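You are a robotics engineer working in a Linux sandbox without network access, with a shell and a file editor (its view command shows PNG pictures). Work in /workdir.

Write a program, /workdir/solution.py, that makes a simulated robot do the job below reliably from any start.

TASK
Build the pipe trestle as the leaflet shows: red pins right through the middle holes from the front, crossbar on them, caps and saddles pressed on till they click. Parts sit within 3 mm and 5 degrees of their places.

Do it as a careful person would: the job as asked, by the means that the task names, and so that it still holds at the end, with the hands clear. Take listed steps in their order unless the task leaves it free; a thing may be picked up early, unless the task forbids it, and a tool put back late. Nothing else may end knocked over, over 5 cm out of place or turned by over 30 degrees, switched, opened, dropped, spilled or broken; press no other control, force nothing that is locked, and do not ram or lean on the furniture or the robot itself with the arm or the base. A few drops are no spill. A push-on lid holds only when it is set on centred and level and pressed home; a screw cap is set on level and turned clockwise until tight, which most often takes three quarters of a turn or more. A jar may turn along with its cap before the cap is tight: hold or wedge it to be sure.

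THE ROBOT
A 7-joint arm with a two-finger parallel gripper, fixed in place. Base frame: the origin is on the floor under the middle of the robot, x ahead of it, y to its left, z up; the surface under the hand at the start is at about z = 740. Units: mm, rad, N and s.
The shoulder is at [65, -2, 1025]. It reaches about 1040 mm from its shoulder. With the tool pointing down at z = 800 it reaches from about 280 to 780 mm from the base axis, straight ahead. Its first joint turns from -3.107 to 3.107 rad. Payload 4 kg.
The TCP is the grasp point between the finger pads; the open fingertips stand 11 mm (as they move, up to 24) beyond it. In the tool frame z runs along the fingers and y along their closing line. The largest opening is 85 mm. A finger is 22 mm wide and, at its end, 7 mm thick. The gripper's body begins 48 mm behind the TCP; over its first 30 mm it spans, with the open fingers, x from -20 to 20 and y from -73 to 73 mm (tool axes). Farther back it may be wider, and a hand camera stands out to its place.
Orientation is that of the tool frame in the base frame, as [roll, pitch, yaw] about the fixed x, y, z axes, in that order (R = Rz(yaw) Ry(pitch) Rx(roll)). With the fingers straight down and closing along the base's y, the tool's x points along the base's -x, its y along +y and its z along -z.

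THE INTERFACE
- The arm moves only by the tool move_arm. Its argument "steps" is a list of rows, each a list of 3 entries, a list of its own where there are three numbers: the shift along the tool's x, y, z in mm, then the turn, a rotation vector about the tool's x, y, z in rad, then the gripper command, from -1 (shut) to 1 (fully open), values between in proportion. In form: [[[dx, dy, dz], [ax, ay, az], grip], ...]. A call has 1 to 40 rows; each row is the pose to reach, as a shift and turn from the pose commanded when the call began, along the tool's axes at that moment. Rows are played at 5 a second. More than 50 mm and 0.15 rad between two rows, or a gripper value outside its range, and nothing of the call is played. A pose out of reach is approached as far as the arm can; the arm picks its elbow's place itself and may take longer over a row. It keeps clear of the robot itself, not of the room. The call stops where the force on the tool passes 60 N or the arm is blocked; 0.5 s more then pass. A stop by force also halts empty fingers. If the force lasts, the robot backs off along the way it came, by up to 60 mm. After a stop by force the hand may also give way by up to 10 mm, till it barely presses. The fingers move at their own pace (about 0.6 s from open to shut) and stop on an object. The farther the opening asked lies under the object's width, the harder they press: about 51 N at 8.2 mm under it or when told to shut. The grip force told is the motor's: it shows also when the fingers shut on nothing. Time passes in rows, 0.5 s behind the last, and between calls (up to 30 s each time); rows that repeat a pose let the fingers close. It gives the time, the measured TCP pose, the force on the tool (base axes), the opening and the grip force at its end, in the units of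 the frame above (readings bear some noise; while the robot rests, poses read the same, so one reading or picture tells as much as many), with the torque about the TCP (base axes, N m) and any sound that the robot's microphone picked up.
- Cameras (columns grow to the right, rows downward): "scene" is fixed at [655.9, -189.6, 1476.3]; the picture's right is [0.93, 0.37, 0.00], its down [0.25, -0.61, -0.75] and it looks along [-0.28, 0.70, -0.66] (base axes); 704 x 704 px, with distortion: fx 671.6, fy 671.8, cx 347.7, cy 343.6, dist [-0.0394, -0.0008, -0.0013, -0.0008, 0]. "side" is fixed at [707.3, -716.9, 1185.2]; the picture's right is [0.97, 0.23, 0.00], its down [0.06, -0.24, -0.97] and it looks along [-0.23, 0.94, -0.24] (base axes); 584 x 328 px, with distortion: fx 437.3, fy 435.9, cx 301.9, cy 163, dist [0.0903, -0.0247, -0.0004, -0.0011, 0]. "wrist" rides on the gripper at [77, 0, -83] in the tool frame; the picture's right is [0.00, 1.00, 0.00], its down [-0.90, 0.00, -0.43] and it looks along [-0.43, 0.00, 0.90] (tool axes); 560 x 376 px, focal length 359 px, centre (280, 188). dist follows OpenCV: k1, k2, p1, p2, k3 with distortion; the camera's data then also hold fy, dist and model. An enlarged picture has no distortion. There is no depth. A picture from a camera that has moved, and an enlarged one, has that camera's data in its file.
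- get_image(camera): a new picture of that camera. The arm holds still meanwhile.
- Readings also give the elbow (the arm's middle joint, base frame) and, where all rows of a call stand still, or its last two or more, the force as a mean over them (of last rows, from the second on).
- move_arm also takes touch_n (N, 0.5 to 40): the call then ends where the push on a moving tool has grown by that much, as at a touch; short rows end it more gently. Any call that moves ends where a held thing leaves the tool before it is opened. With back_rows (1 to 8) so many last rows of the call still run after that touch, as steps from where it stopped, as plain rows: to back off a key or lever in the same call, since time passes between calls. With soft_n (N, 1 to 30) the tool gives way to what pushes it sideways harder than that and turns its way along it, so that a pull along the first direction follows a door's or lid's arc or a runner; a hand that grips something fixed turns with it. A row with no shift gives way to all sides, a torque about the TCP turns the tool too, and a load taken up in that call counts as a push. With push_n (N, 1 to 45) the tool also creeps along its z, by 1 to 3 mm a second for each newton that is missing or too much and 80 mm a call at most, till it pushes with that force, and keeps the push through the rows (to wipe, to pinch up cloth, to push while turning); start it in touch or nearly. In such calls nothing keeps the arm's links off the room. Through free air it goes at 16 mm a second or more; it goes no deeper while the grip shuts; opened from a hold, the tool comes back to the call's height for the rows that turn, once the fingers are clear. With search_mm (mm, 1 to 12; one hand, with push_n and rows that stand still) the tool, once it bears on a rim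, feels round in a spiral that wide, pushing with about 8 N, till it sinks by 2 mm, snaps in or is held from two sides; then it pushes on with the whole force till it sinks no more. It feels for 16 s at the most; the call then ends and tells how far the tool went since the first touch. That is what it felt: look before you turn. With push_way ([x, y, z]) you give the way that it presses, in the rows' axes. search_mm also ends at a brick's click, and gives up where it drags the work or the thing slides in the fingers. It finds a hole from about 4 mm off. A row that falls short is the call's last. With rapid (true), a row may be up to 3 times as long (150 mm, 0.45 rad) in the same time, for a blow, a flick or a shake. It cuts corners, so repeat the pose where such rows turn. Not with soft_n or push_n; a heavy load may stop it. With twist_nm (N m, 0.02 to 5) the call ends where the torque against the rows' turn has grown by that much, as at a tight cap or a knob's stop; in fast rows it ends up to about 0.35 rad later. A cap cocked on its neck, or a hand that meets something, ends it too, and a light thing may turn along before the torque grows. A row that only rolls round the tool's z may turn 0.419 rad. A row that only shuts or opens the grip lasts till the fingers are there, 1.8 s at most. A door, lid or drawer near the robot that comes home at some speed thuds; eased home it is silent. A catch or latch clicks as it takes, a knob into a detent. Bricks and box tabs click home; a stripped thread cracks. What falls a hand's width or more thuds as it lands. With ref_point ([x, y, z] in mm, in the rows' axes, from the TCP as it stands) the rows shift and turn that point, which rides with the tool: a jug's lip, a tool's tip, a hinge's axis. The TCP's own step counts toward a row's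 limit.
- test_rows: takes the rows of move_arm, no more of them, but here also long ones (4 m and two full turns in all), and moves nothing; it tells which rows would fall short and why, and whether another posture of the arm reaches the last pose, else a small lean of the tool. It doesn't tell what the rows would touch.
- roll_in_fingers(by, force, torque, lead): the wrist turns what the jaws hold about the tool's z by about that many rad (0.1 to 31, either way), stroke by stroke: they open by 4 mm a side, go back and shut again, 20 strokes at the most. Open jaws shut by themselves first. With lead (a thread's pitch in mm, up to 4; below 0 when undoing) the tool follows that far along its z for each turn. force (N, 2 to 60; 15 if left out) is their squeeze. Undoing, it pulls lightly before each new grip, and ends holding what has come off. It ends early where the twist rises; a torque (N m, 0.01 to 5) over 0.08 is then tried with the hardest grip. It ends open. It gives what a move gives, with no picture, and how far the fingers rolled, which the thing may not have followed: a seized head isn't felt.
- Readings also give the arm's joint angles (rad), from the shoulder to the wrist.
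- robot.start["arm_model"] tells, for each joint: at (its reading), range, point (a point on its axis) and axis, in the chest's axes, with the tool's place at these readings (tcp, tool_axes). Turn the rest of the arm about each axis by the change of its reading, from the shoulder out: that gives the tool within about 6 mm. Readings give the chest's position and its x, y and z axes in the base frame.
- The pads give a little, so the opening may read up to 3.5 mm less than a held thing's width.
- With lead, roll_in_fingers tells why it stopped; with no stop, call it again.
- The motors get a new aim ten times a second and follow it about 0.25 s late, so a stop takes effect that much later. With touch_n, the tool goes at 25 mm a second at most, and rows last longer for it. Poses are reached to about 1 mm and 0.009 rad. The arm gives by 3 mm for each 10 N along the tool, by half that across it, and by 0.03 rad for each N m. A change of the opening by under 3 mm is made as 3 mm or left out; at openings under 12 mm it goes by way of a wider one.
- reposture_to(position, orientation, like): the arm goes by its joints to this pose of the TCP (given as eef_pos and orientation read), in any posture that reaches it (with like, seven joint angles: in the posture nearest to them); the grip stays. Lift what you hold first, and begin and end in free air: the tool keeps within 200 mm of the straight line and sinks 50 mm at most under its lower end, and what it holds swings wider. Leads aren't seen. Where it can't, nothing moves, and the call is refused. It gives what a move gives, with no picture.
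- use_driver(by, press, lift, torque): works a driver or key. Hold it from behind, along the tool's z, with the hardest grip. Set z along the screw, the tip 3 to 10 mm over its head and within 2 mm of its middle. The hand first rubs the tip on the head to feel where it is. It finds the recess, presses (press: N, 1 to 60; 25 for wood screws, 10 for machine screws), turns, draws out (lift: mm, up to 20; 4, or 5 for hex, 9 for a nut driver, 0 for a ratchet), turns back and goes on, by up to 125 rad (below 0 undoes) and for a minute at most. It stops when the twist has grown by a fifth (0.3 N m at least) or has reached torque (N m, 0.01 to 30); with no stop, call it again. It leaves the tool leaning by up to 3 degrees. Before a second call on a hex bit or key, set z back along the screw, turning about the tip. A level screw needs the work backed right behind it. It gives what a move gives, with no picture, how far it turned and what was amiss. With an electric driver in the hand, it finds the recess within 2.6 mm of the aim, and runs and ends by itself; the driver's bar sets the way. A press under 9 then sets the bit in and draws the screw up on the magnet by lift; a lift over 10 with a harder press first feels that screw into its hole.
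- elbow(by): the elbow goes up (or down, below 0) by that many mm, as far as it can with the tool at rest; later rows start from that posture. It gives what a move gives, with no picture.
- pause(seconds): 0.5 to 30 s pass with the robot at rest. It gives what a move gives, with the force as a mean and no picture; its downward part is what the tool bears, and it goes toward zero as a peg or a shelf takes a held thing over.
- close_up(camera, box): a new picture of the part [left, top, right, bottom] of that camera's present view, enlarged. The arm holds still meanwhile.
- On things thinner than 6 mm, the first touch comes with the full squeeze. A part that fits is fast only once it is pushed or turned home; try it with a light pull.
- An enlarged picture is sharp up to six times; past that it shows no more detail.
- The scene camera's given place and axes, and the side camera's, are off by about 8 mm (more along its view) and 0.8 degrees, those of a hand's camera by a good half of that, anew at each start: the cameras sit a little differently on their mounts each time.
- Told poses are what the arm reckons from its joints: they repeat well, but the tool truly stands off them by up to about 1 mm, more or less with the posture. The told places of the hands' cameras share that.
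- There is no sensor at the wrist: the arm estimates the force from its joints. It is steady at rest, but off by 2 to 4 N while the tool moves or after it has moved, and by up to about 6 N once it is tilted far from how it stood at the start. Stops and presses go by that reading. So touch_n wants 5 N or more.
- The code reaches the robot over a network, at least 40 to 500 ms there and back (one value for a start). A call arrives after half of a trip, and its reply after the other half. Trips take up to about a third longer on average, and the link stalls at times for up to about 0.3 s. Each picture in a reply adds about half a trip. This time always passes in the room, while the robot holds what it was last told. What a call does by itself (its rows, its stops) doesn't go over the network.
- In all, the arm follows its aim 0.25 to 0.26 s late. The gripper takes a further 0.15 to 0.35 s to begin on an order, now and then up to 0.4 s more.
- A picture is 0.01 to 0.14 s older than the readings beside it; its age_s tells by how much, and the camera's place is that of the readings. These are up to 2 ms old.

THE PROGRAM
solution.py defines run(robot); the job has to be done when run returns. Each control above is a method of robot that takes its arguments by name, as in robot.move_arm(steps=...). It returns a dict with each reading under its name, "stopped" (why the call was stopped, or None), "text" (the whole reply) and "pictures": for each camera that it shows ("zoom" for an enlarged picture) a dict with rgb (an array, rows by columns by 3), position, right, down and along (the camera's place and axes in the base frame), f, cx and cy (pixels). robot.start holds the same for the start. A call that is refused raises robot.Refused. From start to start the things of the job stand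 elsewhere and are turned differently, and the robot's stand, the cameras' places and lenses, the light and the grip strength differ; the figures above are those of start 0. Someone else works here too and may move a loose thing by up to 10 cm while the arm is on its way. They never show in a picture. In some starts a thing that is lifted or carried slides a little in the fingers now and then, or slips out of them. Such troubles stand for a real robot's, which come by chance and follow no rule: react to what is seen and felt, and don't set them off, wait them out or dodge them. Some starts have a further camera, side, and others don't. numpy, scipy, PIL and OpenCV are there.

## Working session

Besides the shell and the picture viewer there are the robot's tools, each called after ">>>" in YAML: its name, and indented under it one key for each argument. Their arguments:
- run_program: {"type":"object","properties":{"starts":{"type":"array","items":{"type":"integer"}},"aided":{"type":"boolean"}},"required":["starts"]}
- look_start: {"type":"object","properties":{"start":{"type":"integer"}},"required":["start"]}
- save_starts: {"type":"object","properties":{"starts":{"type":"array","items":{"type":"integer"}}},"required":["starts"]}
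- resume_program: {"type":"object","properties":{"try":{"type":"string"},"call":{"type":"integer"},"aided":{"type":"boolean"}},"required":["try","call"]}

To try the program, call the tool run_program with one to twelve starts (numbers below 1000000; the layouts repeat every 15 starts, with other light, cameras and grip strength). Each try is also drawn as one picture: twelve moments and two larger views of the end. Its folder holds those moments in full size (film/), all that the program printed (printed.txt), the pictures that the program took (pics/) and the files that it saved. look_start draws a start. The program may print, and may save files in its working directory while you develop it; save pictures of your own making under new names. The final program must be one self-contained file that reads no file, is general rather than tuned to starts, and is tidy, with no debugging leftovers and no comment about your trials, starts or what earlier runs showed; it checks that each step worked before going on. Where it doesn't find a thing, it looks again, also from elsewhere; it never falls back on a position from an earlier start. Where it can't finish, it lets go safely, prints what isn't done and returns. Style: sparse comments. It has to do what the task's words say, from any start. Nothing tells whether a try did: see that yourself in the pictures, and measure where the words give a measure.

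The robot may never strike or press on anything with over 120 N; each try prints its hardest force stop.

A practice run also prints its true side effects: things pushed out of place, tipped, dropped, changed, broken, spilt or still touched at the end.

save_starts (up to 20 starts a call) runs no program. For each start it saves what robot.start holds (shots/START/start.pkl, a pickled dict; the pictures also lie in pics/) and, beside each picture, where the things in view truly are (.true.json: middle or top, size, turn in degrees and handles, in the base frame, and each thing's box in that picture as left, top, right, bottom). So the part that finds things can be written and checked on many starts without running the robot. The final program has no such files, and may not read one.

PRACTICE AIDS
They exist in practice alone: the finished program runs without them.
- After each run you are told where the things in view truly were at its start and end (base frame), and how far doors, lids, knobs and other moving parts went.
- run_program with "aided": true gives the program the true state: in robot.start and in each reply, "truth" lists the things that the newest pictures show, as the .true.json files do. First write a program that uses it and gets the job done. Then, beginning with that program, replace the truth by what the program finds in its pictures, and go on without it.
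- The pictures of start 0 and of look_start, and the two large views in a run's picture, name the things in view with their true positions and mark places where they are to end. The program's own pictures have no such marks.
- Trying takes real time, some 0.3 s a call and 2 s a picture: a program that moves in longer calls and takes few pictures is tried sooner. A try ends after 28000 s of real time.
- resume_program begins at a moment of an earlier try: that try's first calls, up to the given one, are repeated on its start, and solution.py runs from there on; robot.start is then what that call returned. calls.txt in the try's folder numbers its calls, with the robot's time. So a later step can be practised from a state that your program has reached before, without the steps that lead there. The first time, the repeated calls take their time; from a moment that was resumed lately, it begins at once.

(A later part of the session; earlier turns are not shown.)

```bash
cd /workdir && cat dev/p1_shapes.py dev/p2_fit.py
```

```text
"""Builds the pipe trestle: posts, pins, crossbar, caps and saddles, in the leaflet's order."""
import contextlib
import itertools

import cv2
import numpy as np
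from scipy.spatial.transform import Rotation

EX, EY, EZ = np.eye(3)
TABLE_Z = 740.0

# Sizes of the kit (mm). In the foot's frame x runs along it and the front is at -y.
POST_X, SADDLE_X = 100.0, 36.0
PLATE_TOP, SOCKET_TOP, POST_LENGTH, MIDDLE_HOLE = 12.0, 54.0, 170.0, 95.0
PIN_SEAT, PIN_TIP, PIN_REST = 38.0, 68.0, 6.0
BAR_TOP, CAP_PLUG, SADDLE_LEG = 33.0, 12.0, 17.0


def rot(vector):
    return Rotation.from_rotvec(vector).as_matrix()


def rotvec(R):
    return Rotation.from_matrix(R).as_rotvec()


def frame(p=(0, 0, 0), R=None):
    T = np.eye(4)
    T[:3, 3] = p
    if R is not None:
        T[:3, :3] = R
    return T


def turn(axis, angle):
    return frame(R=rot(np.asarray(axis, float) * angle))


def flat(x, y, z, yaw):
    return frame((x, y, z), rot(EZ * yaw))


def inverse(T):
    return frame(-T[:3, :3].T @ T[:3, 3], T[:3, :3].T)


def carry(T, points):
    return np.asarray(points, float) @ T[:3, :3].T + T[:3, 3]


def shifted(T, by):
    return frame(T[:3, 3] + by, T[:3, :3])


def unit(v):
    return v / (np.linalg.norm(v, axis=-1, keepdims=True) + 1e-12)


def wrap(angle):
    return (angle + np.pi) % (2 * np.pi) - np.pi


def yaw_of(T):
    return np.arctan2(T[1, 0], T[0, 0])


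def apart(A, B):
    """Distance and angle between two poses."""
    return np.linalg.norm(A[:3, 3] - B[:3, 3]), np.linalg.norm(rotvec(A[:3, :3].T @ B[:3, :3]))


# ---------------------------------------------------------------- shapes

# Pairs of colour mixes, one of which rises across an edge from outside to inside. ANY takes whatever change there is.
ANY, LIGHT, DARK, BLUE, RED = np.tile([(0, 0, 0), (.59, .59, .59), (-.59, -.59, -.59), (-.3, -.7, 1), (1, -1.3, 0)], 2)
BLACK = np.array([1, -2, 1, -.1, -.1, -.25])


def span(x, y, z):
    """A box as its low and high corner; a single number is a width about zero."""
    return np.array([(-s / 2, s / 2) if np.isscalar(s) else s for s in (x, y, z)], float).T


def corners(box):
    return np.array(list(itertools.product(*box.T)))


def rounded(box, r, axes=(0, 1, 2)):
    """Hull points of a box with its edges rounded across the given axes."""
    mask = np.isin(np.arange(3), axes)
    ways = unit(np.array([w for w in itertools.product((0, 1, 2), repeat=3) if any(w * mask)]) * mask)
    ways = np.unique(ways.round(6), axis=0)
    middle, half = box.mean(0), (box[1] - box[0]) / 2
    return np.vstack([middle + s * (half - r * mask + r * ways) for s in corners(span(2, 2, 2))])


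def lathe(*rings):
    """Hull points of a solid of revolution about y, from (y, radius) rings."""
    a = np.linspace(0, 2 * np.pi, 32, endpoint=False)
    return np.vstack([np.c_[r * np.cos(a), np.full_like(a, y), r * np.sin(a)] for y, r in rings])


def loop(points, inward, T, colour):
    """Edge samples on the xy plane of T, as rows of point, tangent, inward way, facing way and colour."""
    inward = inward @ T[:3, :3].T
    facing = np.tile(T[:3, 2], (len(points), 1))
    return np.hstack([carry(T, points), np.cross(inward, facing), inward, facing, np.tile(colour, (len(points), 1))])


def oblong(w, h, T, colour, step=3.0, corner=3.0, sides=(0, 1, 2, 3)):
    points, inward = [], []
    for side in sides:
        out, along = rot(EZ * side * np.pi / 2)[:, :2].T
        depth, length = (w, h) if side % 2 == 0 else (h, w)
        for s in np.linspace(corner - length / 2, length / 2 - corner, max(2, int(length / step))):
            points.append(out * depth / 2 + along * s)
            inward.append(-out)
    return loop(np.array(points), np.array(inward), T, colour)


def circle(r, T, colour, count=10):
    a = np.linspace(0, 2 * np.pi, count, endpoint=False)
    out = np.c_[np.cos(a), np.sin(a), 0 * a]
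    return loop(out * r, -out, T, colour)


class Shape:
    """Convex pieces that make the outline, drawn edges, and boxes that hide things and stand in the way.

    rests are the ways it can lie on the table, as turns in degrees about x and y; the first is the usual one.
    """

    def __init__(self, pieces, edges, boxes, symmetry=1, rests=((0, 0),)):
        self.pieces, self.boxes, self.symmetry = pieces, boxes, symmetry
        self.edges = np.vstack(edges) if edges else np.zeros((0, 18))
        self.turns = [turn(EZ, 2 * np.pi * k / symmetry) for k in range(symmetry)]
        self.rests = [rot(np.radians((*rest, 0))) for rest in rests]
        self.corners = np.vstack([corners(b) for b in boxes])
        self.hull = np.vstack([points for points, _ in pieces]) if pieces else self.corners
        self.middle = (self.corners.min(0) + self.corners.max(0)) / 2
        self.radius = np.linalg.norm(self.corners - self.middle, axis=1).max()

    def resting(self, R, xy=(0, 0), floor=0.0):
        """The pose, turned by R, with the middle over xy and the lowest point this far over the table."""
        return frame((*(xy - (R @ self.middle)[:2]), TABLE_Z + floor - (self.hull @ R[2]).min()), R)


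def foot_shape():
    edges = [oblong(90.3, 18.3, frame((0, -30, PLATE_TOP + .2)), LIGHT, corner=2)]
    boxes = [span(300, 90, (0, PLATE_TOP))]
    for x in (-POST_X, POST_X):
        edges.append(oblong(33.8, 33.8, frame((x, 0, SOCKET_TOP)), DARK, step=4, corner=4))
        boxes.append(span((x - 19, x + 19), 38, (PLATE_TOP, SOCKET_TOP)))
    edges.append(oblong(299.6, 89.6, frame((0, 0, PLATE_TOP - .5)), ANY, step=8))
    return Shape([], edges, boxes)


def post_shape():
    body = span(30, 30, (0, POST_LENGTH))
    edges = []
    for end in (frame((0, 0, POST_LENGTH)), turn(EX, np.pi)):
        edges += [oblong(30.1, 30.1, end, ANY, corner=4), oblong(26, 26, end, DARK, step=2)]
    for side, z in itertools.product(range(4), (MIDDLE_HOLE - 25, MIDDLE_HOLE, MIDDLE_HOLE + 25)):
        edges.append(circle(4.7, turn(EZ, side * np.pi / 2) @ frame((15, 0, z)) @ turn(EY, np.pi / 2), ANY, 14))
    return Shape([(rounded(body, 3, (0, 1)), ANY)], edges, [body], 4, ((0, 0), (90, 0), (180, 0)))


def bar_shape():
    tube = span(163, 30, (3, BAR_TOP))
    pieces, boxes = [(rounded(tube, 2.5, (1, 2)), ANY)], [tube]
    edges = [oblong(160, 28.4, frame((0, 0, BAR_TOP - .3)), LIGHT, step=5, sides=(1, 3))]
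    for s in (-1, 1):
        sleeve = span((s * POST_X - 18.5, s * POST_X + 18.5), 37, (0, 36))
        pieces.append((rounded(sleeve, 3, (0, 1)), ANY))
        boxes.append(sleeve)
        for end in (frame((s * POST_X, 0, 36)), frame((s * POST_X, 0, 0)) @ turn(EX, np.pi)):
            edges += [oblong(37.1, 37.1, end, ANY, corner=4), oblong(32.4, 32.4, end, DARK)]
        edges.append(oblong(16.6, 8.6, frame((s * SADDLE_X, 0, BAR_TOP)), DARK, step=2, corner=2))
        edges += [oblong(19.6, 8.5, frame((x, -15 * s, 18)) @ turn(EX, s * np.pi / 2), DARK, corner=2) for x in (-54, -18, 18, 54)]
    return Shape(pieces, edges, boxes, 2, ((0, 0), (90, 0), (180, 0)))


def pin_shape():
    """The shaft mirrors its surroundings, so only its collar and tip count toward the outline."""
    pieces = [(lathe((-15, 7.3), (-14.5, 8.5), (-13.2, 9), (13.2, 9), (14.5, 8.5), (15, 7.3)), RED),
              (lathe((15, 5.5), (23, 5.5)), ANY), (lathe((23, 4), (57, 4)), None),
              (lathe((56, 3.9), (62, 3.9), (PIN_TIP, 1.5)), ANY)]
    edges = [circle(5.5, frame((0, 15, 0)) @ turn(EX, -np.pi / 2), -RED, 24),
             circle(8.9, frame((0, -13.8, 0)) @ turn(EX, np.pi / 2), ANY, 36)]
    boxes = [span(18, (-14, 15), 18), span(7.5, (15, PIN_TIP), 7.5)]
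    return Shape(pieces, edges, boxes, 1, ((0, 0), (-5.3, 0)))


def cap_shape():
    head, plug = span(34, 34, (CAP_PLUG, 21)), span(25, 25, (0, CAP_PLUG))
    pieces = [(rounded(head, 2), BLACK), (rounded(plug, 1), BLACK)]
    return Shape(pieces, [], [head, plug], 4, ((0, 0), (72, 0), (90, 0), (180, 0)))


def saddle_shape():
    profile = [(0, 21.5), (5, 22.2), (10, 24.6), (13, 27.2), (15.7, 31), (20, 31)]
    pieces = []
    for s in (-1, 1):
        for (x0, z0), (x1, z1) in zip(profile, profile[1:]):
            section = [(x0, SADDLE_LEG), (x1, SADDLE_LEG), (x1, z1), (x0, z0)]
            pieces.append((np.array([(s * x, y, z) for x, z in section for y in (-18.4, 18.4)]), BLUE))
        section = [(18.4, SADDLE_LEG), (15.4, SADDLE_LEG), (15.4, 4), (17.4, 0), (18.4, 0)]
        pieces.append((np.array([(x, s * y, z) for y, z in section for x in (-14, 14)], float), BLUE))
    boxes = [span(40, 37, (SADDLE_LEG, 31))] + [span(28, y, (0, SADDLE_LEG)) for y in ((-18.5, -15.5), (15.5, 18.5))]
    return Shape(pieces, [], boxes, 2, ((0, 0), (90, 0), (0, 90), (0, 70), (180, 0)))


def leaflet_shape():
    edges = [oblong(420, 300, frame(), ANY, step=16, sides=(0, 1, 2)), oblong(420, 300, frame(), LIGHT, step=12, sides=(3,))]
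    return Shape([], edges, [span(420, (-150, -90), (-10.5, 0)), span(420, (-90, 150), (-10.5, 0))], rests=((60, 0),))


SHAPES = dict(foot=foot_shape(), post=post_shape(), crossbar=bar_shape(), pin=pin_shape(),
              cap=cap_shape(), saddle=saddle_shape(), leaflet=leaflet_shape())


def tip_reach(width):
    """How far the fingertips stand beyond the TCP at this opening."""
    return np.interp(width, (0, 18, 30, 45, 60, 72, 85), (24, 23.8, 23.2, 21.5, 18.6, 15.4, 11))


def hand_boxes(width):
    """The hand in the tool frame; the first two boxes are the pads."""
    w, tip = width / 2, tip_reach(width)
    finger = [(22, 0, 7, tip - 38, tip), (16, 7, 13.5, tip - 38, tip - 6), (30, 0, 32, tip - 58, tip - 36)]
    boxes = [span(x, sorted((s * (w + a), s * (w + b))), (z0, z1)) for x, a, b, z0, z1 in finger for s in (-1, 1)]
    return boxes + [span(30, 104 + width / 2, (-55, -38)), span(40, 124 + width / 4, (-100, -50)),
                    span(80, 80, (-350, -96)), span((-54, -30), 34, (-126, -81)),
                    span((62, 101), 36, (-120, -80)), span((36, 82), 92, (-178, -104))]


class Thing:
    def __init__(self, kind, T):
        self.kind, self.shape, self.T = kind, SHAPES[kind], T
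        self.placed = False
        self.score = self.evidence = 0.0

    @property
    def middle(self):
        return carry(self.T, self.shape.middle)

    @property
    def body(self):
        """The middle of the thing, or of a pin's handle."""
        return self.T[:3, 3] if self.kind == "pin" else self.middle

    def solids(self):
        return [(self.T, box) for box in self.shape.boxes]


# ---------------------------------------------------------------- fitting shapes to pictures

class Camera:
    """Holds the correction to a camera's told pose, in its own axes, and the table's colour as it shows it."""

    def __init__(self):
        self.fix, self.table = np.eye(4), np.full(3, 128.0)


def sharpness(rgb):
    """By what factor some more blur flattens the strongest edges."""
    def slope(blur):
        grey = cv2.GaussianBlur(rgb.mean(2), (0, 0), blur)
        return cv2.magnitude(cv2.Sobel(grey, -1, 1, 0), cv2.Sobel(grey, -1, 0, 1)) + 1e-3

    fine, coarse = slope(.7), slope(1.5)
    return np.median((fine / coarse)[fine >= np.percentile(fine, 99.5)])


class View:
    def __init__(self, picture, told, camera, hand):
        self.rgb = np.asarray(picture["rgb"], np.float32)
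        self.f, self.centre = picture["f"], np.array([picture["cx"], picture["cy"]]) - .5
        if "dist" in picture:
            K = np.array([[self.f, 0, self.centre[0]], [0, picture.get("fy", self.f), self.centre[1]], [0, 0, 1]])
            plain = K.copy()
            plain[1, 1] = self.f
            self.rgb = cv2.undistort(self.rgb, K, np.asarray(picture["dist"], float), None, plain)
        self.size = np.array(self.rgb.shape[1::-1])
        self.told, self.camera, self.hand = told, camera, hand
        self.smooth = cv2.GaussianBlur(self.rgb, (0, 0), .7)
        self.slack = np.interp(sharpness(self.rgb), (1.4, 1.75), (1.3, .9))

    @property
    def T(self):
        return self.told @ self.camera.fix

    def pixels(self, points):
        Y = carry(inverse(self.T), points)
        return self.centre + self.f * Y[..., :2] / np.maximum(Y[..., 2:], 1.0)

    def scale(self, point):
        """Pixels for each mm at this point."""
        return self.f / max(carry(inverse(self.T), point)[2], 1.0)

    def on_level(self, pixels, z):
        T, offset = self.T, (np.asarray(pixels, float) - self.centre) / self.f
        rays = np.concatenate([offset, np.ones_like(offset[..., :1])], -1) @ T[:3, :3].T
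        return T[:3, 3] + rays * (z - T[2, 3]) / np.minimum(rays[..., 2:], -1e-3)

    def inside(self, pixels, border=3):
        return ((pixels > border) & (pixels < self.size - 1 - border)).all(-1)

    def read(self, pixels):
        grid = np.asarray(pixels, np.float32).reshape(len(pixels), -1, 2)
        values = cv2.remap(self.smooth, grid, None, cv2.INTER_LINEAR, borderMode=cv2.BORDER_REPLICATE)
        return values.reshape(*np.shape(pixels)[:-1], 3)

    def free_of(self, solids):
        """A mask of the pixels that show neither the hand nor one of the solids."""
        mask = np.zeros(self.rgb.shape[:2], np.uint8)
        mask[3:-3, 3:-3] = 1
        for T, box in [*self.hand, *solids]:
            Y = carry(inverse(self.T) @ T, corners(box + [[-1.5], [1.5]]))
            if Y[:, 2].min() > 1:
                uv = np.clip(self.centre + self.f * Y[:, :2] / Y[:, 2:], -2e4, 2e4)
                cv2.fillConvexPoly(mask, cv2.convexHull(uv.round().astype(np.int32)), 0)
        return mask


def hidden(points, eye, solids, grow=0.0):
    """Which points have one of the solids between them and the eye."""
    result = np.zeros(len(points), bool)
    for T, box in solids:
        back = inverse(T)
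        start = carry(back, points)
        way = carry(back, eye) - start + 1e-9
        a, b = (box[0] - grow - start) / way, (box[1] + grow - start) / way
        enter, leave = np.minimum(a, b).max(1), np.maximum(a, b).min(1)
        result |= (enter < leave) & (leave > 0) & (enter < 1)
    return result


def outline(shape, T, view):
    """Samples on the shape's silhouette: points, inward normals in the picture and colours."""
    gap = max(2.5, view.scale(carry(T, shape.middle)) * 1.2, shape.radius * view.scale(T[:3, 3]) / 25)
    hulls = []
    for vertices, colour in shape.pieces:
        X = carry(T, vertices)
        uv = view.pixels(X)
        order = cv2.convexHull(uv.astype(np.float32), returnPoints=False)[:, 0]
        X, uv = X[order], uv[order]
        side = np.roll(uv, -1, 0) - uv
        normal = unit(side[:, ::-1] * (-1, 1))
        normal *= np.sign((normal * (uv.mean(0) - uv)).sum())
        hulls.append((X, uv, np.linalg.norm(side, axis=1), normal, colour))
    found = []
    for X, uv, length, normal, colour in (hull for hull in hulls if hull[4] is not None):
        ends = np.cumsum(length)
        at = np.arange(gap / 2, ends[-1], max(gap, ends[-1] / 400))
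        k = np.searchsorted(ends, at)
        points = X[k] + (np.roll(X, -1, 0) - X)[k] * (1 - (ends[k] - at) / length[k])[:, None]
        outside = view.pixels(points) - normal[k] * 1.5
        free = np.ones(len(k), bool)
        for _, other, _, inward, _ in hulls:
            free &= (outside @ inward.T - (other * inward).sum(1)).min(1) < 0
        found.append(np.hstack([points, normal[k], np.tile(colour, (len(k), 1))])[free])
    return np.vstack(found) if found else np.zeros((0, 11))


def edge_samples(thing, view, solids):
    """The edges of the thing that this view should show."""
    shape, T, eye = thing.shape, thing.T, view.T[:3, 3]
    edges = shape.edges
    points, R = carry(T, edges[:, :3]), T[:3, :3]
    keep = (unit(eye - points) * (edges[:, 9:12] @ R.T)).sum(1) > .22
    keep &= ~hidden(points + edges[:, 9:12] @ R.T * .8, eye, thing.solids(), -.3)
    edges, points = edges[keep], points[keep]
    uv = view.pixels(points)
    normal = unit((view.pixels(points + edges[:, 3:6] @ R.T * .1) - uv)[:, ::-1] * (-1, 1))
    normal *= np.sign((normal * (view.pixels(points + edges[:, 6:9] @ R.T * .1) - uv)).sum(1, keepdims=True))
    samples = np.vstack([np.hstack([points, normal, edges[:, 12:]]), outline(shape, T, view)])
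    samples = samples[view.inside(view.pixels(samples[:, :3]))]
    samples = samples[~hidden(samples[:, :3], eye, solids, .2) & ~hidden(samples[:, :3], eye, view.hand, .8)]
    return samples[:, :3], samples[:, 3:5], samples[:, 5:]


def rise_of(change, colour):
    mixed = (change @ colour.reshape(-1, 2, 3).transpose(0, 2, 1)).max(2)
    return np.where(colour.any(1)[:, None], mixed, np.linalg.norm(change, axis=2))


def find_edges(view, uv, normal, colour, radius):
    """For each sample, the offset along its normal to the likeliest edge, and that edge's strength."""
    step = max(.25, radius / 20)
    lag = max(1, round(.75 / step))
    count = int(radius / step) + 2
    s = np.arange(-count - lag, count + lag + 1) * step
    along = (normal[:, ::-1] * (-1, 1))[:, None, None] * np.array([-1.5, 0, 1.5])[:, None]
    profile = view.read(uv[:, None, None] + s[:, None, None] * normal[:, None, None] + along).mean(2)
    change, s = profile[:, 2 * lag:] - profile[:, :-2 * lag], s[lag:-lag]
    rise = rise_of(change, colour)
    peak = (rise[:, 1:-1] >= rise[:, :-2]) & (rise[:, 1:-1] > rise[:, 2:]) & (rise[:, 1:-1] > 0)
    merit = np.sqrt(np.abs(rise[:, 1:-1])) * peak * np.exp(-.5 * (s[1:-1] / (.7 * radius)) ** 2)
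    k, rows = merit.argmax(1) + 1, np.arange(len(uv))
    a, b, c = rise[rows, k - 1], rise[rows, k], rise[rows, k + 1]
    offset = s[k] + step * np.clip(.5 * (a - c) / np.minimum(a - 2 * b + c, -1e-6), -1, 1)
    return offset, np.where(merit.max(1) > 0, b, 0)


def agreement(group, views, everything, shifts, width=.7):
    """For each shift, how well the edges of a group of things then lie on those seen, give or take a width."""
    merit, count = np.zeros(len(shifts)), 1
    for thing, view in itertools.product(group, views):
        X, normal, colour = edge_samples(thing, view, [s for t in everything if t is not thing for s in t.solids()])
        if len(X):
            uv = view.pixels(X[:, None] + shifts)
            across = normal[:, None] * max(1.0, width * view.scale(thing.middle))
            rise = rise_of(view.read(uv + across) - view.read(uv - across), colour)
            merit += (np.clip(rise, 0, None) / (np.abs(rise) + 15)).sum(0)
            count += len(X)
    return merit / max(count, 20 * len(views))


def align(group, view, everything, shifts):
    """The one of the shifts that fits best; small ones are likelier."""
    log_align(group, view, everything, shifts)  #dbg
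    return shifts[(agreement(group, [view], everything, shifts) - .1 * np.tanh(np.linalg.norm(shifts, axis=1) / 6)).argmax()]


def level_shifts(reach):
    steps = np.arange(-reach, reach + .1)
    return np.array([(x, y, 0) for x in steps for y in steps])


ON_TABLE, LEVEL, ANY_WAY = np.array([(30, 30, 0, 0, 0, .5), (30, 30, 15, 0, 0, .5), (10, 10, 10, .3, .3, .3)])


def fit(things, views, others=(), give=ON_TABLE, radii=(1.5, 1, .7, .5, .5), axes=None, camera_give=None):
    """Moves the things (and with camera_give the views' camera) until their edges lie on those seen.

    give tells how far each may shift and turn, along and about the axes (by default the base's).
    """
    axes = np.eye(3) if axes is None else axes
    spread = np.concatenate([np.tile(give, len(things)), np.zeros(6) if camera_give is None else camera_give])
    free, moved = spread > 0, np.zeros(len(spread))
    for radius in radii:
        rows, errors, limits = [], [], []
        for i, thing in enumerate(things):
            solids = [s for other in [*things, *others] if other is not thing for s in other.solids()]
            seen = met = 0
            for view in views:
                X, normal, colour = edge_samples(thing, view, solids)
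                if len(X) < 4:
                    continue
                scale = view.scale(thing.middle)
                reach = max(radius * scale, 1.6)
                offset, strength = find_edges(view, view.pixels(X), normal, colour, reach)
                ok = strength > 5
                seen += len(X)
                met += (np.clip(strength / 10, 0, 1) * (np.abs(offset) < max(view.slack, .45 * scale))).sum()
                Y, R = carry(inverse(view.T), X), view.T[:3, :3]
                g = np.c_[normal, -(normal * Y[:, :2]).sum(1) / Y[:, 2]] * view.f / Y[:, 2:]
                J = np.zeros((len(X), len(spread)))
                J[:, 6 * i:6 * i + 6] = np.hstack([g @ R.T @ axes, np.cross(X - thing.middle, g @ R.T) @ axes])
                J[:, -6:] = -np.hstack([g, np.cross(Y, g)])
                noise = max(.7, .35 * scale) / np.sqrt(np.clip(strength[ok] / 20, 0, 1))
                rows.append(J[ok] / noise[:, None])
                errors.append(offset[ok] / noise)
                limits.append(max(.3 * reach, .45) / noise)
            thing.score, thing.evidence = met / max(seen, 16), met - .45 * seen
        if not rows:
            return
        J, error, limit = np.vstack(rows)[:, free], np.concatenate(errors), np.concatenate(limits)
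        prior, delta = 1 / spread[free] ** 2, np.zeros(free.sum())
        for widen in (2, 1.4, 1, 1):
            weight = 1 / (1 + ((error - J @ delta) / (limit * widen)) ** 2) ** 2
            delta = np.linalg.solve(J.T @ (J * weight[:, None]) + np.diag(prior),
                                    J.T @ (error * weight) - prior * moved[free])
        change = np.zeros(len(spread))
        change[free] = delta
        moved += change
        for thing, (shift, spin) in zip(things, change.reshape(-1, 2, 3)):
            middle = thing.middle
            thing.T = frame(middle + axes @ shift, rot(axes @ spin)) @ shifted(thing.T, -middle)
        if camera_give is not None:
            views[0].camera.fix = views[0].camera.fix @ frame(change[-6:-3], rot(change[-3:]))
```

```bash
cd /workdir && cat dev/p3_arm.py dev/p4_find.py
```

```text
# ---------------------------------------------------------------- moving the arm

SHOULDER = np.array([60, 0, 1025.0])
UPPER_ARM, FOREARM, WRIST = 420.8, 314.4, 309.5
LONGEST = 716.0
PLAY, SLIGHT, HOVER = 16.0, 7.0, 70.0
DOWN = turn(EX, np.pi)
MOUNT = frame((77, 0, -83), Rotation.from_matrix([[0, -.9027, -.4303], [1, 0, 0], [0, -.4303, .9027]]).as_matrix())


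class Trouble(Exception):
    """A step did not go as planned."""


class Lost(Trouble):
    """A thing is not where it was thought to be."""

    def __init__(self, thing, how):
        super().__init__(f"the {thing.kind} {how}")
        self.thing = thing


def posture(T):
    """Stretch of the arm, twist and bend of the wrist and roll of the hand, with the elbow up."""
    def dot(a, b):
        return np.clip((a * b).sum(-1), -1, 1)

    x, y, z, at = np.moveaxis(np.asarray(T)[..., :3, :], -1, 0)
    way = at - WRIST * z - SHOULDER
    stretch, side = np.linalg.norm(way, axis=-1), unit(np.cross(EZ, way))
    sag = np.arccos(np.clip((FOREARM ** 2 + stretch ** 2 - UPPER_ARM ** 2) / (2 * FOREARM * stretch), -1, 1))[..., None]
    forearm = unit(way) * np.cos(sag) + np.cross(side, unit(way)) * np.sin(sag)
    hinge = unit(np.cross(forearm, z))
    return stretch, np.arccos(dot(hinge, side)), np.arccos(dot(forearm, z)), np.arctan2(dot(hinge, x), -dot(hinge, y))


def reachable(T, slack=0.0):
    stretch, twist, bend, roll = posture(T)
    return ((stretch > 270 - 200 * slack) & (stretch < LONGEST + 50 * slack) & (twist < 1.4 + 2 * slack)
            & (bend > .3 - slack) & (bend < 1.95 + slack) & (np.abs(roll) < 2.97 + slack))


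def polar(T):
    """A tool pose as bearing, radius, height, lean (two) and spin; at spin 0 the camera points outward."""
    x, y = T[:2, 3] - SHOULDER[:2]
    bearing = np.arctan2(y, x)
    R = (turn(EZ, -bearing) @ T @ DOWN)[:3, :3]
    lean = unit(np.cross(EZ, R[:, 2])) * np.arccos(np.clip(R[2, 2], -1, 1))
    return np.array([bearing, np.hypot(x, y), T[2, 3], lean[0], lean[1], yaw_of(rot(-lean) @ R)])


def wound(T, roll):
    """The polar form with the spin on the same turn as the hand's last joint."""
    c = polar(T)
    c[5] = roll + wrap(c[5] - roll)
    return c


def from_polar(c):
    bearing, radius, z, lean_x, lean_y, spin = c
    return flat(*SHOULDER[:2], 0, bearing) @ frame((radius, 0, z), rot((lean_x, lean_y, 0))) @ turn(EZ, spin) @ DOWN


def leaned(T):
    """The pose, leaned about the TCP as far as it takes to keep the wrist within reach."""
    way = T[:3, 3] - SHOULDER
    far = np.linalg.norm(way)
    most = np.arccos(np.clip((far ** 2 + WRIST ** 2 - LONGEST ** 2) / (2 * far * WRIST), -1, 1))
    excess = max(0.0, np.arccos(np.clip(T[:3, 2] @ way / far, -1, 1)) - most)
    return frame(T[:3, 3], rot(unit(np.cross(T[:3, 2], way)) * excess) @ T[:3, :3])


def line(A, B, step=30.0, angle=.11):
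    distance, swing = apart(A, B)
    count = int(max(distance / step, swing / angle)) + 1
    spin = rotvec(A[:3, :3].T @ B[:3, :3])
    return [frame(A[:3, 3] + (B - A)[:3, 3] * s, A[:3, :3] @ rot(spin * s)) for s in np.arange(1, count + 1) / count]


def arc(a, b):
    change = np.abs(b - a)
    length = np.linalg.norm([change[0] * max(a[1], b[1]), change[1], change[2]])
    count = int(max(length / 30, (change[0] + change[5] + np.hypot(change[3], change[4])) / .11)) + 1
    return [leaned(from_polar(a + (b - a) * s)) for s in np.arange(1, count + 1) / count]


def clearance(poses, carried, fixed, enough=40.0):
    """For each pose, the least gap between the solids carried there and the fixed ones."""
    def spread(T, boxes):
        halves = (T[..., :3, :3] * (boxes[:, 1] - boxes[:, 0])[:, None] / 2).reshape(-1, 3, 3)
        return ((T[..., :3, :3] * boxes.mean(1)[:, None]).sum(-1) + T[..., :3, 3]).reshape(-1, 3), halves

    least = np.full(len(poses), float(enough))
    if not (len(poses) and carried and fixed):
        return least
    a, A = spread(np.array(poses)[:, None] @ np.array([T for T, _ in carried]), np.array([b for _, b in carried]))
    b, B = spread(np.array([T for T, _ in fixed]), np.array([b for _, b in fixed]))
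    i, j = np.nonzero((np.abs(a[:, None] - b) - np.abs(A).sum(2)[:, None] - np.abs(B).sum(2)).max(2) < enough)
    u, v = A[i].transpose(0, 2, 1), B[j].transpose(0, 2, 1)
    axes = unit(np.hstack([u, v, np.cross(u[:, :, None], v[:, None]).reshape(-1, 9, 3) + 1e-6]))
    gaps = np.abs(axes @ (a[i] - b[j])[..., None])[..., 0] - np.abs(axes @ A[i]).sum(2) - np.abs(axes @ B[j]).sum(2)
    np.minimum.at(least, i // len(carried), gaps.max(1))
    return least


def backed(T, distance):
    return T @ frame((0, 0, -distance))


def route(A, roll, B, carried, fixed):
    """Poses from A to B: straight if that is short and free, else over the top of what stands between."""
    def free(poses, margin):
        return clearance(poses, carried, fixed, margin + 1).min() > margin

    def crest(c, height, inward, lean):
        return np.r_[c[0], max(c[1] - inward, min(c[1], 330)), height, c[3:5] * lean, c[5]]

    first, last = clearance([A, B], carried, fixed) - 1.5
    a, b = wound(A, roll), wound(B, posture(B)[3])
    if apart(A, B)[0] < 150 and free(arc(a, b), min(first, last, 25)) and reachable(arc(a, b), .1).all():
        return arc(a, b)
    for wanted, back, slack in ((25, 0, .1), (12, 60, .1), (4, 30, .1), (12, 0, 9), (4, 30, 9)):
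        start, end = wound(backed(A, back), a[5]), wound(backed(B, back), b[5])
        for rise, inward, lean in itertools.product(range(0, 400, 25), (0, 70, 140), (1, .4)):
            height = max(start[2], end[2]) + rise
            up, over = crest(start, height, inward, lean), crest(end, height, inward, lean)
            across = arc(up, over)
            if height > 1280 or not free(across, wanted):
                continue
            leave, arrive = arc(start, up), arc(over, end)
            if back:
                leave, arrive = arc(a, start) + leave, arrive + arc(end, b)
            if (free(leave, min(first, wanted / 2)) and free(arrive, min(last, wanted / 2))
                    and reachable(leave + across + arrive, slack).all()):
                return leave + across + arrive
    raise Trouble("there is no free way for the hand")


def hand(width):
    return [(frame(), box) for box in hand_boxes(width)]


class Arm:
    def __init__(self, robot):
        self.robot = robot
        self.opening, self.clicks = 85.0, 0
        self.held, self.in_hand, self.held_width = None, None, 0.0
        self.read(robot.start)
        self.aim = self.T

    def read(self, reply):
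        self.T = frame(reply["eef_pos"], Rotation.from_euler("xyz", reply["orientation"]).as_matrix())
        self.width, self.joints = reply["gripper_width"], reply["joint angles"]
        self.clicks += any(line.startswith("heard") and ("snap" in line or "click" in line)
                           for line in reply["text"].splitlines())
        self.force = np.array(reply["contact_force"], float)
        if self.held:
            self.held.T = self.T @ self.in_hand

    def solids(self):
        width = self.width if self.held else max(self.width, self.opening)
        return hand(width) + ([(self.in_hand, box) for box in self.held.shape.boxes] if self.held else [])

    def play(self, poses, rest=0, **options):
        """Goes through the poses and tells whether the last one was reached."""
        poses = list(poses) + list(poses[-1:]) * rest
        grip = float(np.clip(self.opening / 42.5 - 1, -1, 1))
        while poses:
            count = 22 if len(poses) > 25 else len(poses)
            batch, poses = poses[:count], poses[count:]
            steps = [inverse(self.aim) @ T for T in batch]
            rows = [[T[:3, 3].tolist(), rotvec(T[:3, :3]).tolist(), grip] for T in steps]
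            try:
                reply = self.robot.move_arm(steps=rows, **options)
            except self.robot.Refused as refusal:
                raise Trouble(f"a move was refused: {refusal}") from None
            self.read(reply)
            log_move(self, batch, options, reply)  #dbg
            distance, angle = apart(self.T, batch[-1])
            short = reply["stopped"] or "out of reach" in reply["text"]
            self.aim = self.T if short or (rest and not poses and (distance > 3 or angle > .025)) else batch[-1]
            if self.held and ("left the tool" in reply["text"] or self.width < self.held_width - 6):
                self.lose()
            if short:
                return False
        return True

    def lose(self):
        part, self.held = self.held, None
        self.set_opening(self.held_width + SLIGHT)
        self.back_off()
        raise Lost(part, "slipped out of the fingers")

    def slide(self, T, step=15.0, rest=1, **options):
        return self.play(line(self.aim, T, step), rest, **options)

    def back_off(self):
        self.slide(leaned(backed(self.T, 45)), rest=2)

    def set_opening(self, opening):
        self.opening = opening
        self.play([self.aim], 2)

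    def press(self, way, force):
        """Presses with this force; the commanded pose then lies beyond the tool by what the arm gives."""
        self.play([self.aim], 5, push_n=force, push_way=(way @ self.aim[:3, :3]).tolist())
        self.aim = shifted(self.T, way * force * .55)

    def reach(self, T, rest=3):
        for _ in range(3):
            self.slide(T, rest=rest)
            if np.allclose(self.aim, T):
                return
            if np.linalg.norm(self.force) > 12:
                self.back_off()
                break
        raise Trouble("the hand did not get to its place")

    def trim(self, T, point=(0, 0, 0)):
        """Corrects the aim until this point of the tool reads where the pose T has it."""
        self.reach(T)
        for _ in range(3):
            spin = rotvec(T[:3, :3] @ self.T[:3, :3].T)
            spin *= np.abs(spin) > .005
            at = carry(self.T, point)
            shift = carry(T, point) - at
            if np.abs(shift).max() < .6 and not spin.any():
                break
            self.play([frame(at + shift, rot(spin)) @ shifted(self.aim, -at)], 3)
            self.aim = T

    def raise_elbow(self):
        if abs(self.joints[2]) > .45:
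            with contextlib.suppress(self.robot.Refused):
                self.read(self.robot.elbow(by=200))

    def untwist(self):
        """Changes to the plain posture of the arm, with the tool ending where it is."""
        bearing, *_, spin = polar(self.T)
        with contextlib.suppress(self.robot.Refused):
            self.read(self.robot.reposture_to(
                position=self.T[:3, 3].tolist(), orientation=Rotation.from_matrix(self.T[:3, :3]).as_euler("xyz").tolist(),
                like=[float(bearing), .3, 0, 1.45, 0, 1.4, float(spin)]))
            self.aim = self.T
            log("!! untwisted", np.array(self.joints))  #dbg


# ---------------------------------------------------------------- finding things

LIKELY, SURE, CERTAIN = .45, .65, .72
SMALL = ("cap", "saddle", "pin")
FROM_ABOVE = View(dict(rgb=np.zeros((600, 600, 3)), f=1000.0, cx=300, cy=300),
                  frame((0, 0, TABLE_Z + 1400)) @ DOWN, Camera(), [])


class Layers:
    """The edges of several views, laid on level planes over a patch of the table and averaged."""

    def __init__(self, views, known, low, high, cell, border):
        self.cell, self.pad = cell, int(border / cell) + 2
        self.low = np.asarray(low, float)
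        self.size = tuple(int(n) for n in (np.asarray(high) - self.low) / cell + 1)
        middle = np.r_[(self.low + high) / 2, TABLE_Z]
        self.views = [(view, cv2.GaussianBlur(view.rgb, (0, 0), max(.6, .55 * cell * view.scale(middle))),
                       view.free_of(known)) for view in views]
        self.fields = {}

    def field(self, z, colour):
        z = round(z / 4) * 4
        if (z, *colour) not in self.fields:
            size = tuple(n + 2 * self.pad for n in self.size)
            plane = np.array([[self.cell, 0, 0], [0, self.cell, 0], [0, 0, z], [0, 0, 1.0]])
            plane[:2, 2] = self.low - self.pad * self.cell
            total = np.zeros((3, *size[::-1]), np.float32)
            for view, rgb, free in self.views:
                K = np.array([[view.f, 0, view.centre[0], 0], [0, view.f, view.centre[1], 0], [0, 0, 1, 0]])
                H = K @ inverse(view.T) @ plane
                valid = cv2.warpPerspective(free, H, size, flags=cv2.WARP_INVERSE_MAP | cv2.INTER_NEAREST)
                x, y, w, h = cv2.boundingRect(valid)
                if w * h < 9:
                    continue
                image = rgb @ np.float32(colour) if any(colour) else rgb
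                image = cv2.warpPerspective(image, H @ [[1, 0, x], [0, 1, y], [0, 0, 1]], (w, h),
                                            flags=cv2.WARP_INVERSE_MAP | cv2.INTER_LINEAR,
                                            borderMode=cv2.BORDER_REPLICATE)
                gx, gy = (cv2.Sobel(image, -1, *d, scale=1 / 8) for d in ((1, 0), (0, 1)))
                if any(colour):
                    a, b, weight = gx, gy, cv2.magnitude(gx, gy) + 4
                else:
                    xx, yy, xy = (cv2.transform(p, np.ones((1, 3))) for p in (gx * gx, gy * gy, gx * gy))
                    a, b, weight = xx - yy, 2 * xy, xx + yy + 30
                total[:, y:y + h, x:x + w] += np.stack([a / weight, b / weight, np.ones_like(a)]) * valid[y:y + h, x:x + w]
            self.fields[(z, *colour)] = total[:2] / (total[2] + .4)
        return self.fields[(z, *colour)]

    def match(self, points, angles, colours):
        """How well edges at these places, with normals at these angles, are met at each shift."""
        w, h = self.size
        total = np.zeros((h, w), np.float32)
        for (x, y, z), angle, colour in zip(points, angles, colours):
            i, j = round(y / self.cell) + self.pad, round(x / self.cell) + self.pad
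            a, b = self.field(z, colour)[:, i:i + h, j:j + w]
            angle = angle if any(colour) else 2 * angle
            cv2.scaleAdd(a, np.cos(angle), total, total)
            cv2.scaleAdd(b, np.sin(angle), total, total)
        return total / len(points)

    def peaks(self, kind, T, count):
        """The best places for the thing, lying as in T and turned any way, as pairs of merit and pose."""
        thing = Thing(kind, T)
        X, normal, colours = edge_samples(thing, FROM_ABOVE, [])
        pick = np.unique(np.linspace(0, len(X) - 1, 70).astype(int))
        X, angles = X[pick], np.arctan2(-normal[pick, 1], normal[pick, 0])
        colours = [tuple(pair.reshape(2, 3)[k % 3 // 2]) for k, pair in enumerate(colours[pick])]
        circuit = 2 * np.pi / (thing.shape.symmetry if abs(T[2, 2]) > .999 else 1)
        turns = max(4, int(circuit * np.linalg.norm(X[:, :2], axis=1).max() / (2.2 * self.cell)))
        best, best_yaw = np.full((2, *self.size[::-1]), -1, np.float32)
        for yaw in np.arange(turns) * circuit / turns:
            merit = self.match(carry(turn(EZ, yaw), X), angles + yaw, colours)
            best_yaw[merit > best] = yaw
            np.maximum(best, merit, out=best)
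        found = []
        for _ in range(count):
            i, j = np.unravel_index(best.argmax(), best.shape)
            found.append((best[i, j], flat(*self.low + self.cell * np.array([j, i]), 0, best_yaw[i, j]) @ T))
            cv2.circle(best, (int(j), int(i)), int(16 / self.cell), -1, -1)
        return found


def as_laid_out(kind):
    shape = SHAPES[kind]
    return [shape.resting(shape.rests[0], floor=PIN_REST if kind == "pin" else 0)]


def as_fallen(kind, floors=(0, PLATE_TOP)):
    shape = SHAPES[kind]
    return [shape.resting(R, floor=floor) for R in shape.rests for floor in floors]


def as_leaning(kind, floors=(0, PLATE_TOP)):
    shape, poses = SHAPES[kind], []
    for R, axis, floor in itertools.product(shape.rests, (0, 1), floors):
        extent = np.ptp(shape.hull @ R.T, axis=0)
        step = min(16 / extent[1 - axis], .45)
        if extent[2] < 100:
            for angle in np.arange(step, .7, step):
                poses += [shape.resting(rot(np.eye(3)[axis] * a) @ R, floor=floor) for a in (angle, -angle)]
    return poses


def views_of(point, views, most=5):
    showing = [view for view in views if view.inside(view.pixels(point))]
    return sorted(showing, key=lambda view: -view.scale(point))[:most]


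def reversed_poses(thing):
    """Poses that fill nearly the same room as the thing's own."""
    middle, over, quarter = thing.shape.middle, turn(EX, np.pi), turn(EZ, np.pi / 2)
    turns = dict(foot=[turn(EZ, np.pi)], crossbar=[turn(EX, k * np.pi / 2) for k in (1, 2, 3)],
                 saddle=[over, quarter, quarter @ over], post=[over], cap=[over]).get(thing.kind, [])
    return [thing.T @ frame(middle) @ R @ frame(-middle) for R in turns]


def coloured(kind, view, pixels):
    """Which of the pixels have the colour of this kind of part; bare metal may have any."""
    rgb, table = view.read(pixels), view.camera.table
    r, g, b = np.moveaxis(rgb, -1, 0) / (rgb.max(-1) + 20)
    if kind == "cap":
        greyer = 2 * g - r - b < .4 * table @ (-1, 2, -1) / (table.max() + 20)
        return greyer & (np.ptp([r, g, b], axis=0) < .3) & (rgb[..., 1] < 1.6 * table[1])
    return dict(saddle=(b > r + .27) & (b > g + .13) & (g > r), pin=(r > g + .18) & (g < b + .14)).get(kind, r >= 0)


def shows_colour(thing, views, known):
    (low, high), solids, shown = thing.shape.boxes[0], [s for other in known for s in other.solids()], []
    points = carry(thing.T, low + (high - low) * np.array(list(itertools.product((.2, .4, .6, .8), repeat=3))))
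    for view in views:
        uv = view.pixels(points)
        free = view.inside(uv) & ~hidden(points, view.T[:3, 3], solids + view.hand)
        shown += list(coloured(thing.kind, view, uv[None])[0][free])
    return sum(shown) >= len(shown) / 2


def masks_of(known, spared):
    """The solids that blot out the picture, less the lowest one of some kinds: a part may lie on or against that."""
    return [s for thing in known for s in thing.solids()[thing.kind in spared:]]


def blotches(kind, views, known, area, count, cell=3.0):
    """Points where the views agree that something has the colour of a small part, each with its merit."""
    points = np.dstack(np.meshgrid(*(np.arange(*ends, cell) for ends in np.transpose(area)), TABLE_Z + 14))
    right, shown = np.zeros((2, *points.shape[:2]), np.float32)
    for view in views:
        uv = view.pixels(points)
        free = cv2.remap(view.free_of(masks_of(known, () if kind == "cap" else ("foot",))), np.float32(uv), None, cv2.INTER_NEAREST)
        right += free * coloured(kind, view, uv)
        shown += free
    share = (right / (shown + .5)) ** 2
    merit = cv2.GaussianBlur(share, (0, 0), (5 if kind == "pin" else 8) / cell) - 1.3 * cv2.GaussianBlur(share, (0, 0), 35 / cell)
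    found = []
    while len(found) < count and merit.max() > .2:
        i, j = np.unravel_index(merit.argmax(), merit.shape)
        log("blotch", kind, points[i, j], float(merit.max()))  #dbg
        found.append((merit.max(), points[i, j]))
        cv2.circle(merit, (int(j), int(i)), int(35 / cell), -1, -1)
    return found


def floor_under(point, known):
    """How far over the table the highest piece of the trestle beneath the point ends."""
    solids = [s for t in known if t.placed or t.kind == "foot" for s in t.solids()]
    tops = [carry(T, corners(box))[:, 2].max() for T, box in solids if hidden(point[None], point - 500 * EZ, [(T, box)])[0]]
    return max([top - TABLE_Z for top in tops if top < point[2] + 8], default=0.0)


def at_rest(thing, floor):
    """The nearest pose in which the thing would lie firmly at this height."""
    shape, R = thing.shape, thing.T[:3, :3]
    up = max((R @ S[:3, :3] @ rest[2] for rest in shape.rests for S in shape.turns), key=lambda up: up[2])
    return shape.resting(rot(unit(np.cross(up, EZ)) * np.arccos(min(up[2], 1))) @ R, thing.middle[:2], floor)


def settle(kind, T, views, known, give):
    """The thing that this rough pose leads to. It is taken to lean or hover only if that fits clearly better."""
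    def fitted(T, give):
        thing = Thing(kind, T)
        fit([thing], near, known, give, (4, 2.5, 1.5, 1, .7, .5))
        return thing

    near = views_of(carry(T, SHAPES[kind].middle), views)
    options = [fitted(T, give)]
    if options[0].score > .33:
        options += [fitted(T, give) for T in reversed_poses(options[0])]
    if give is ANY_WAY:
        for thing in [option for option in options if option.score > .4]:
            if kind == "pin":
                thing.T = thing.T @ turn(EY, np.arctan2(thing.T[2, 0], thing.T[2, 2]))
            floor, height = floor_under(thing.middle, known), carry(thing.T, thing.shape.hull)[:, 2].min() - TABLE_Z
            thing.evidence *= max(.75 - .012 * max(height - floor, -4 * height, 0), .1)
            options.append(fitted(at_rest(thing, floor), ON_TABLE))
    return max(options, key=lambda t: t.evidence * t.score)


def distinct(things, known):
    """The likely ones among the things, the best first and none in another's place."""
    kept = []
    for thing in sorted(things, key=lambda t: -t.evidence):
        taken = [s for other in [*known, *kept] for s in other.solids()]
        if thing.score > LIKELY and clearance([frame()], thing.solids(), taken)[0] > -4:
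            kept.append(thing)
    return kept


def search(kind, views, known, area, poses, give, cell=2.0, tries=6, masked=True):
    """Looks for things of a kind between two corners of the table, lying as in one of the poses."""
    layers = Layers(views, masks_of(known, ("foot", "leaflet")) if masked else [], *area, cell, 1.2 * SHAPES[kind].radius + 10)
    peaks = [peak for T in poses for peak in layers.peaks(kind, T, max(2, tries // len(poses)))]
    peaks.sort(key=lambda peak: -peak[0])
    things = [settle(kind, T, views, known, give) for _, T in peaks[:tries]]
    log_search(kind, peaks, things)  #dbg
    return distinct([t for t in things if shows_colour(t, views_of(t.middle, views), known)], known)


def search_at(kind, views, known, point, tries=8):
    """Tries all the ways in which a small part may lie with its body at about this point."""
    near = [t for t in known if clearance([frame(point)], [(frame(), span(1, 1, (0, 200)))], t.solids(), 120)[0] < 120]
    shifts, ranked, shape = 2.5 * level_shifts(3), [], SHAPES[kind]
    floors = {floor_under(point + (x, y, 0), near) for x in (-15, 15) for y in (-15, 15)}
    for T, yaw in itertools.product(as_fallen(kind, floors) + as_leaning(kind, floors), np.arange(0, 2 * np.pi, 9 / shape.radius)):
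        thing = Thing(kind, turn(EZ, yaw) @ T)
        thing.T = shifted(thing.T, (point - thing.body) * (1, 1, 0))
        merit = agreement([thing], views, near, shifts, 2.0)
        ranked.append((merit.max(), shifted(thing.T, shifts[merit.argmax()])))
    ranked.sort(key=lambda pair: -pair[0])
    return [settle(kind, T, views, known, ANY_WAY) for _, T in ranked[:tries]]


def around(point, reach):
    return point[:2] - reach, point[:2] + reach


TABLE_AREA = np.array([(-50, -650), (1050, 1000)])
GRID = np.array([(x, y, TABLE_Z) for x in range(*TABLE_AREA[:, 0], 10) for y in range(*TABLE_AREA[:, 1], 10)])


def table_colour(views, foot):
    angles = np.linspace(0, 2 * np.pi, 60)
    ring = carry(foot.T, np.c_[190 * np.cos(angles), 100 * np.sin(angles), 0 * angles])
    return np.median(np.vstack([v.read(v.pixels(ring)[None])[0][v.inside(v.pixels(ring))] for v in views]), axis=0)


def bare_table(views):
    """Which points of the grid show the table's own hue in one of the views."""
    def hue(rgb):
        return (rgb - rgb.mean(-1, keepdims=True)) / (rgb.sum(-1, keepdims=True) + 20)

    bare = np.zeros(len(GRID), bool)
    for view in views:
        own = hue(view.camera.table)
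        mask = np.linalg.norm(hue(cv2.GaussianBlur(view.rgb, (0, 0), 1.5)) - own, axis=-1) < .6 * np.linalg.norm(own)
        mask = cv2.morphologyEx(np.uint8(mask), cv2.MORPH_OPEN, np.ones((5, 5), np.uint8))
        uv = view.pixels(GRID)
        shown = view.inside(uv)
        bare[shown] |= mask[uv[shown, 1].astype(int), uv[shown, 0].astype(int)] > 0
    return bare


def walls(bare):
    """Upright slabs along those edges of the table, as far as it was seen, that face away from the robot."""
    hull = cv2.approxPolyDP(cv2.convexHull(np.float32(GRID[bare, :2])), 15, True)[:, 0]
    slabs = []
    for a, b in zip(hull, np.roll(hull, -1, 0)):
        out = unit((b - a)[::-1] * (1, -1))
        out *= np.sign(out @ (a - hull.mean(0)))
        if out @ a > 300:
            slabs.append((flat(*(a + b) / 2, 0, np.arctan2(out[1], out[0])),
                          span((0, 300), np.linalg.norm(b - a) + 1000, (0, 2000))))
    return slabs
```

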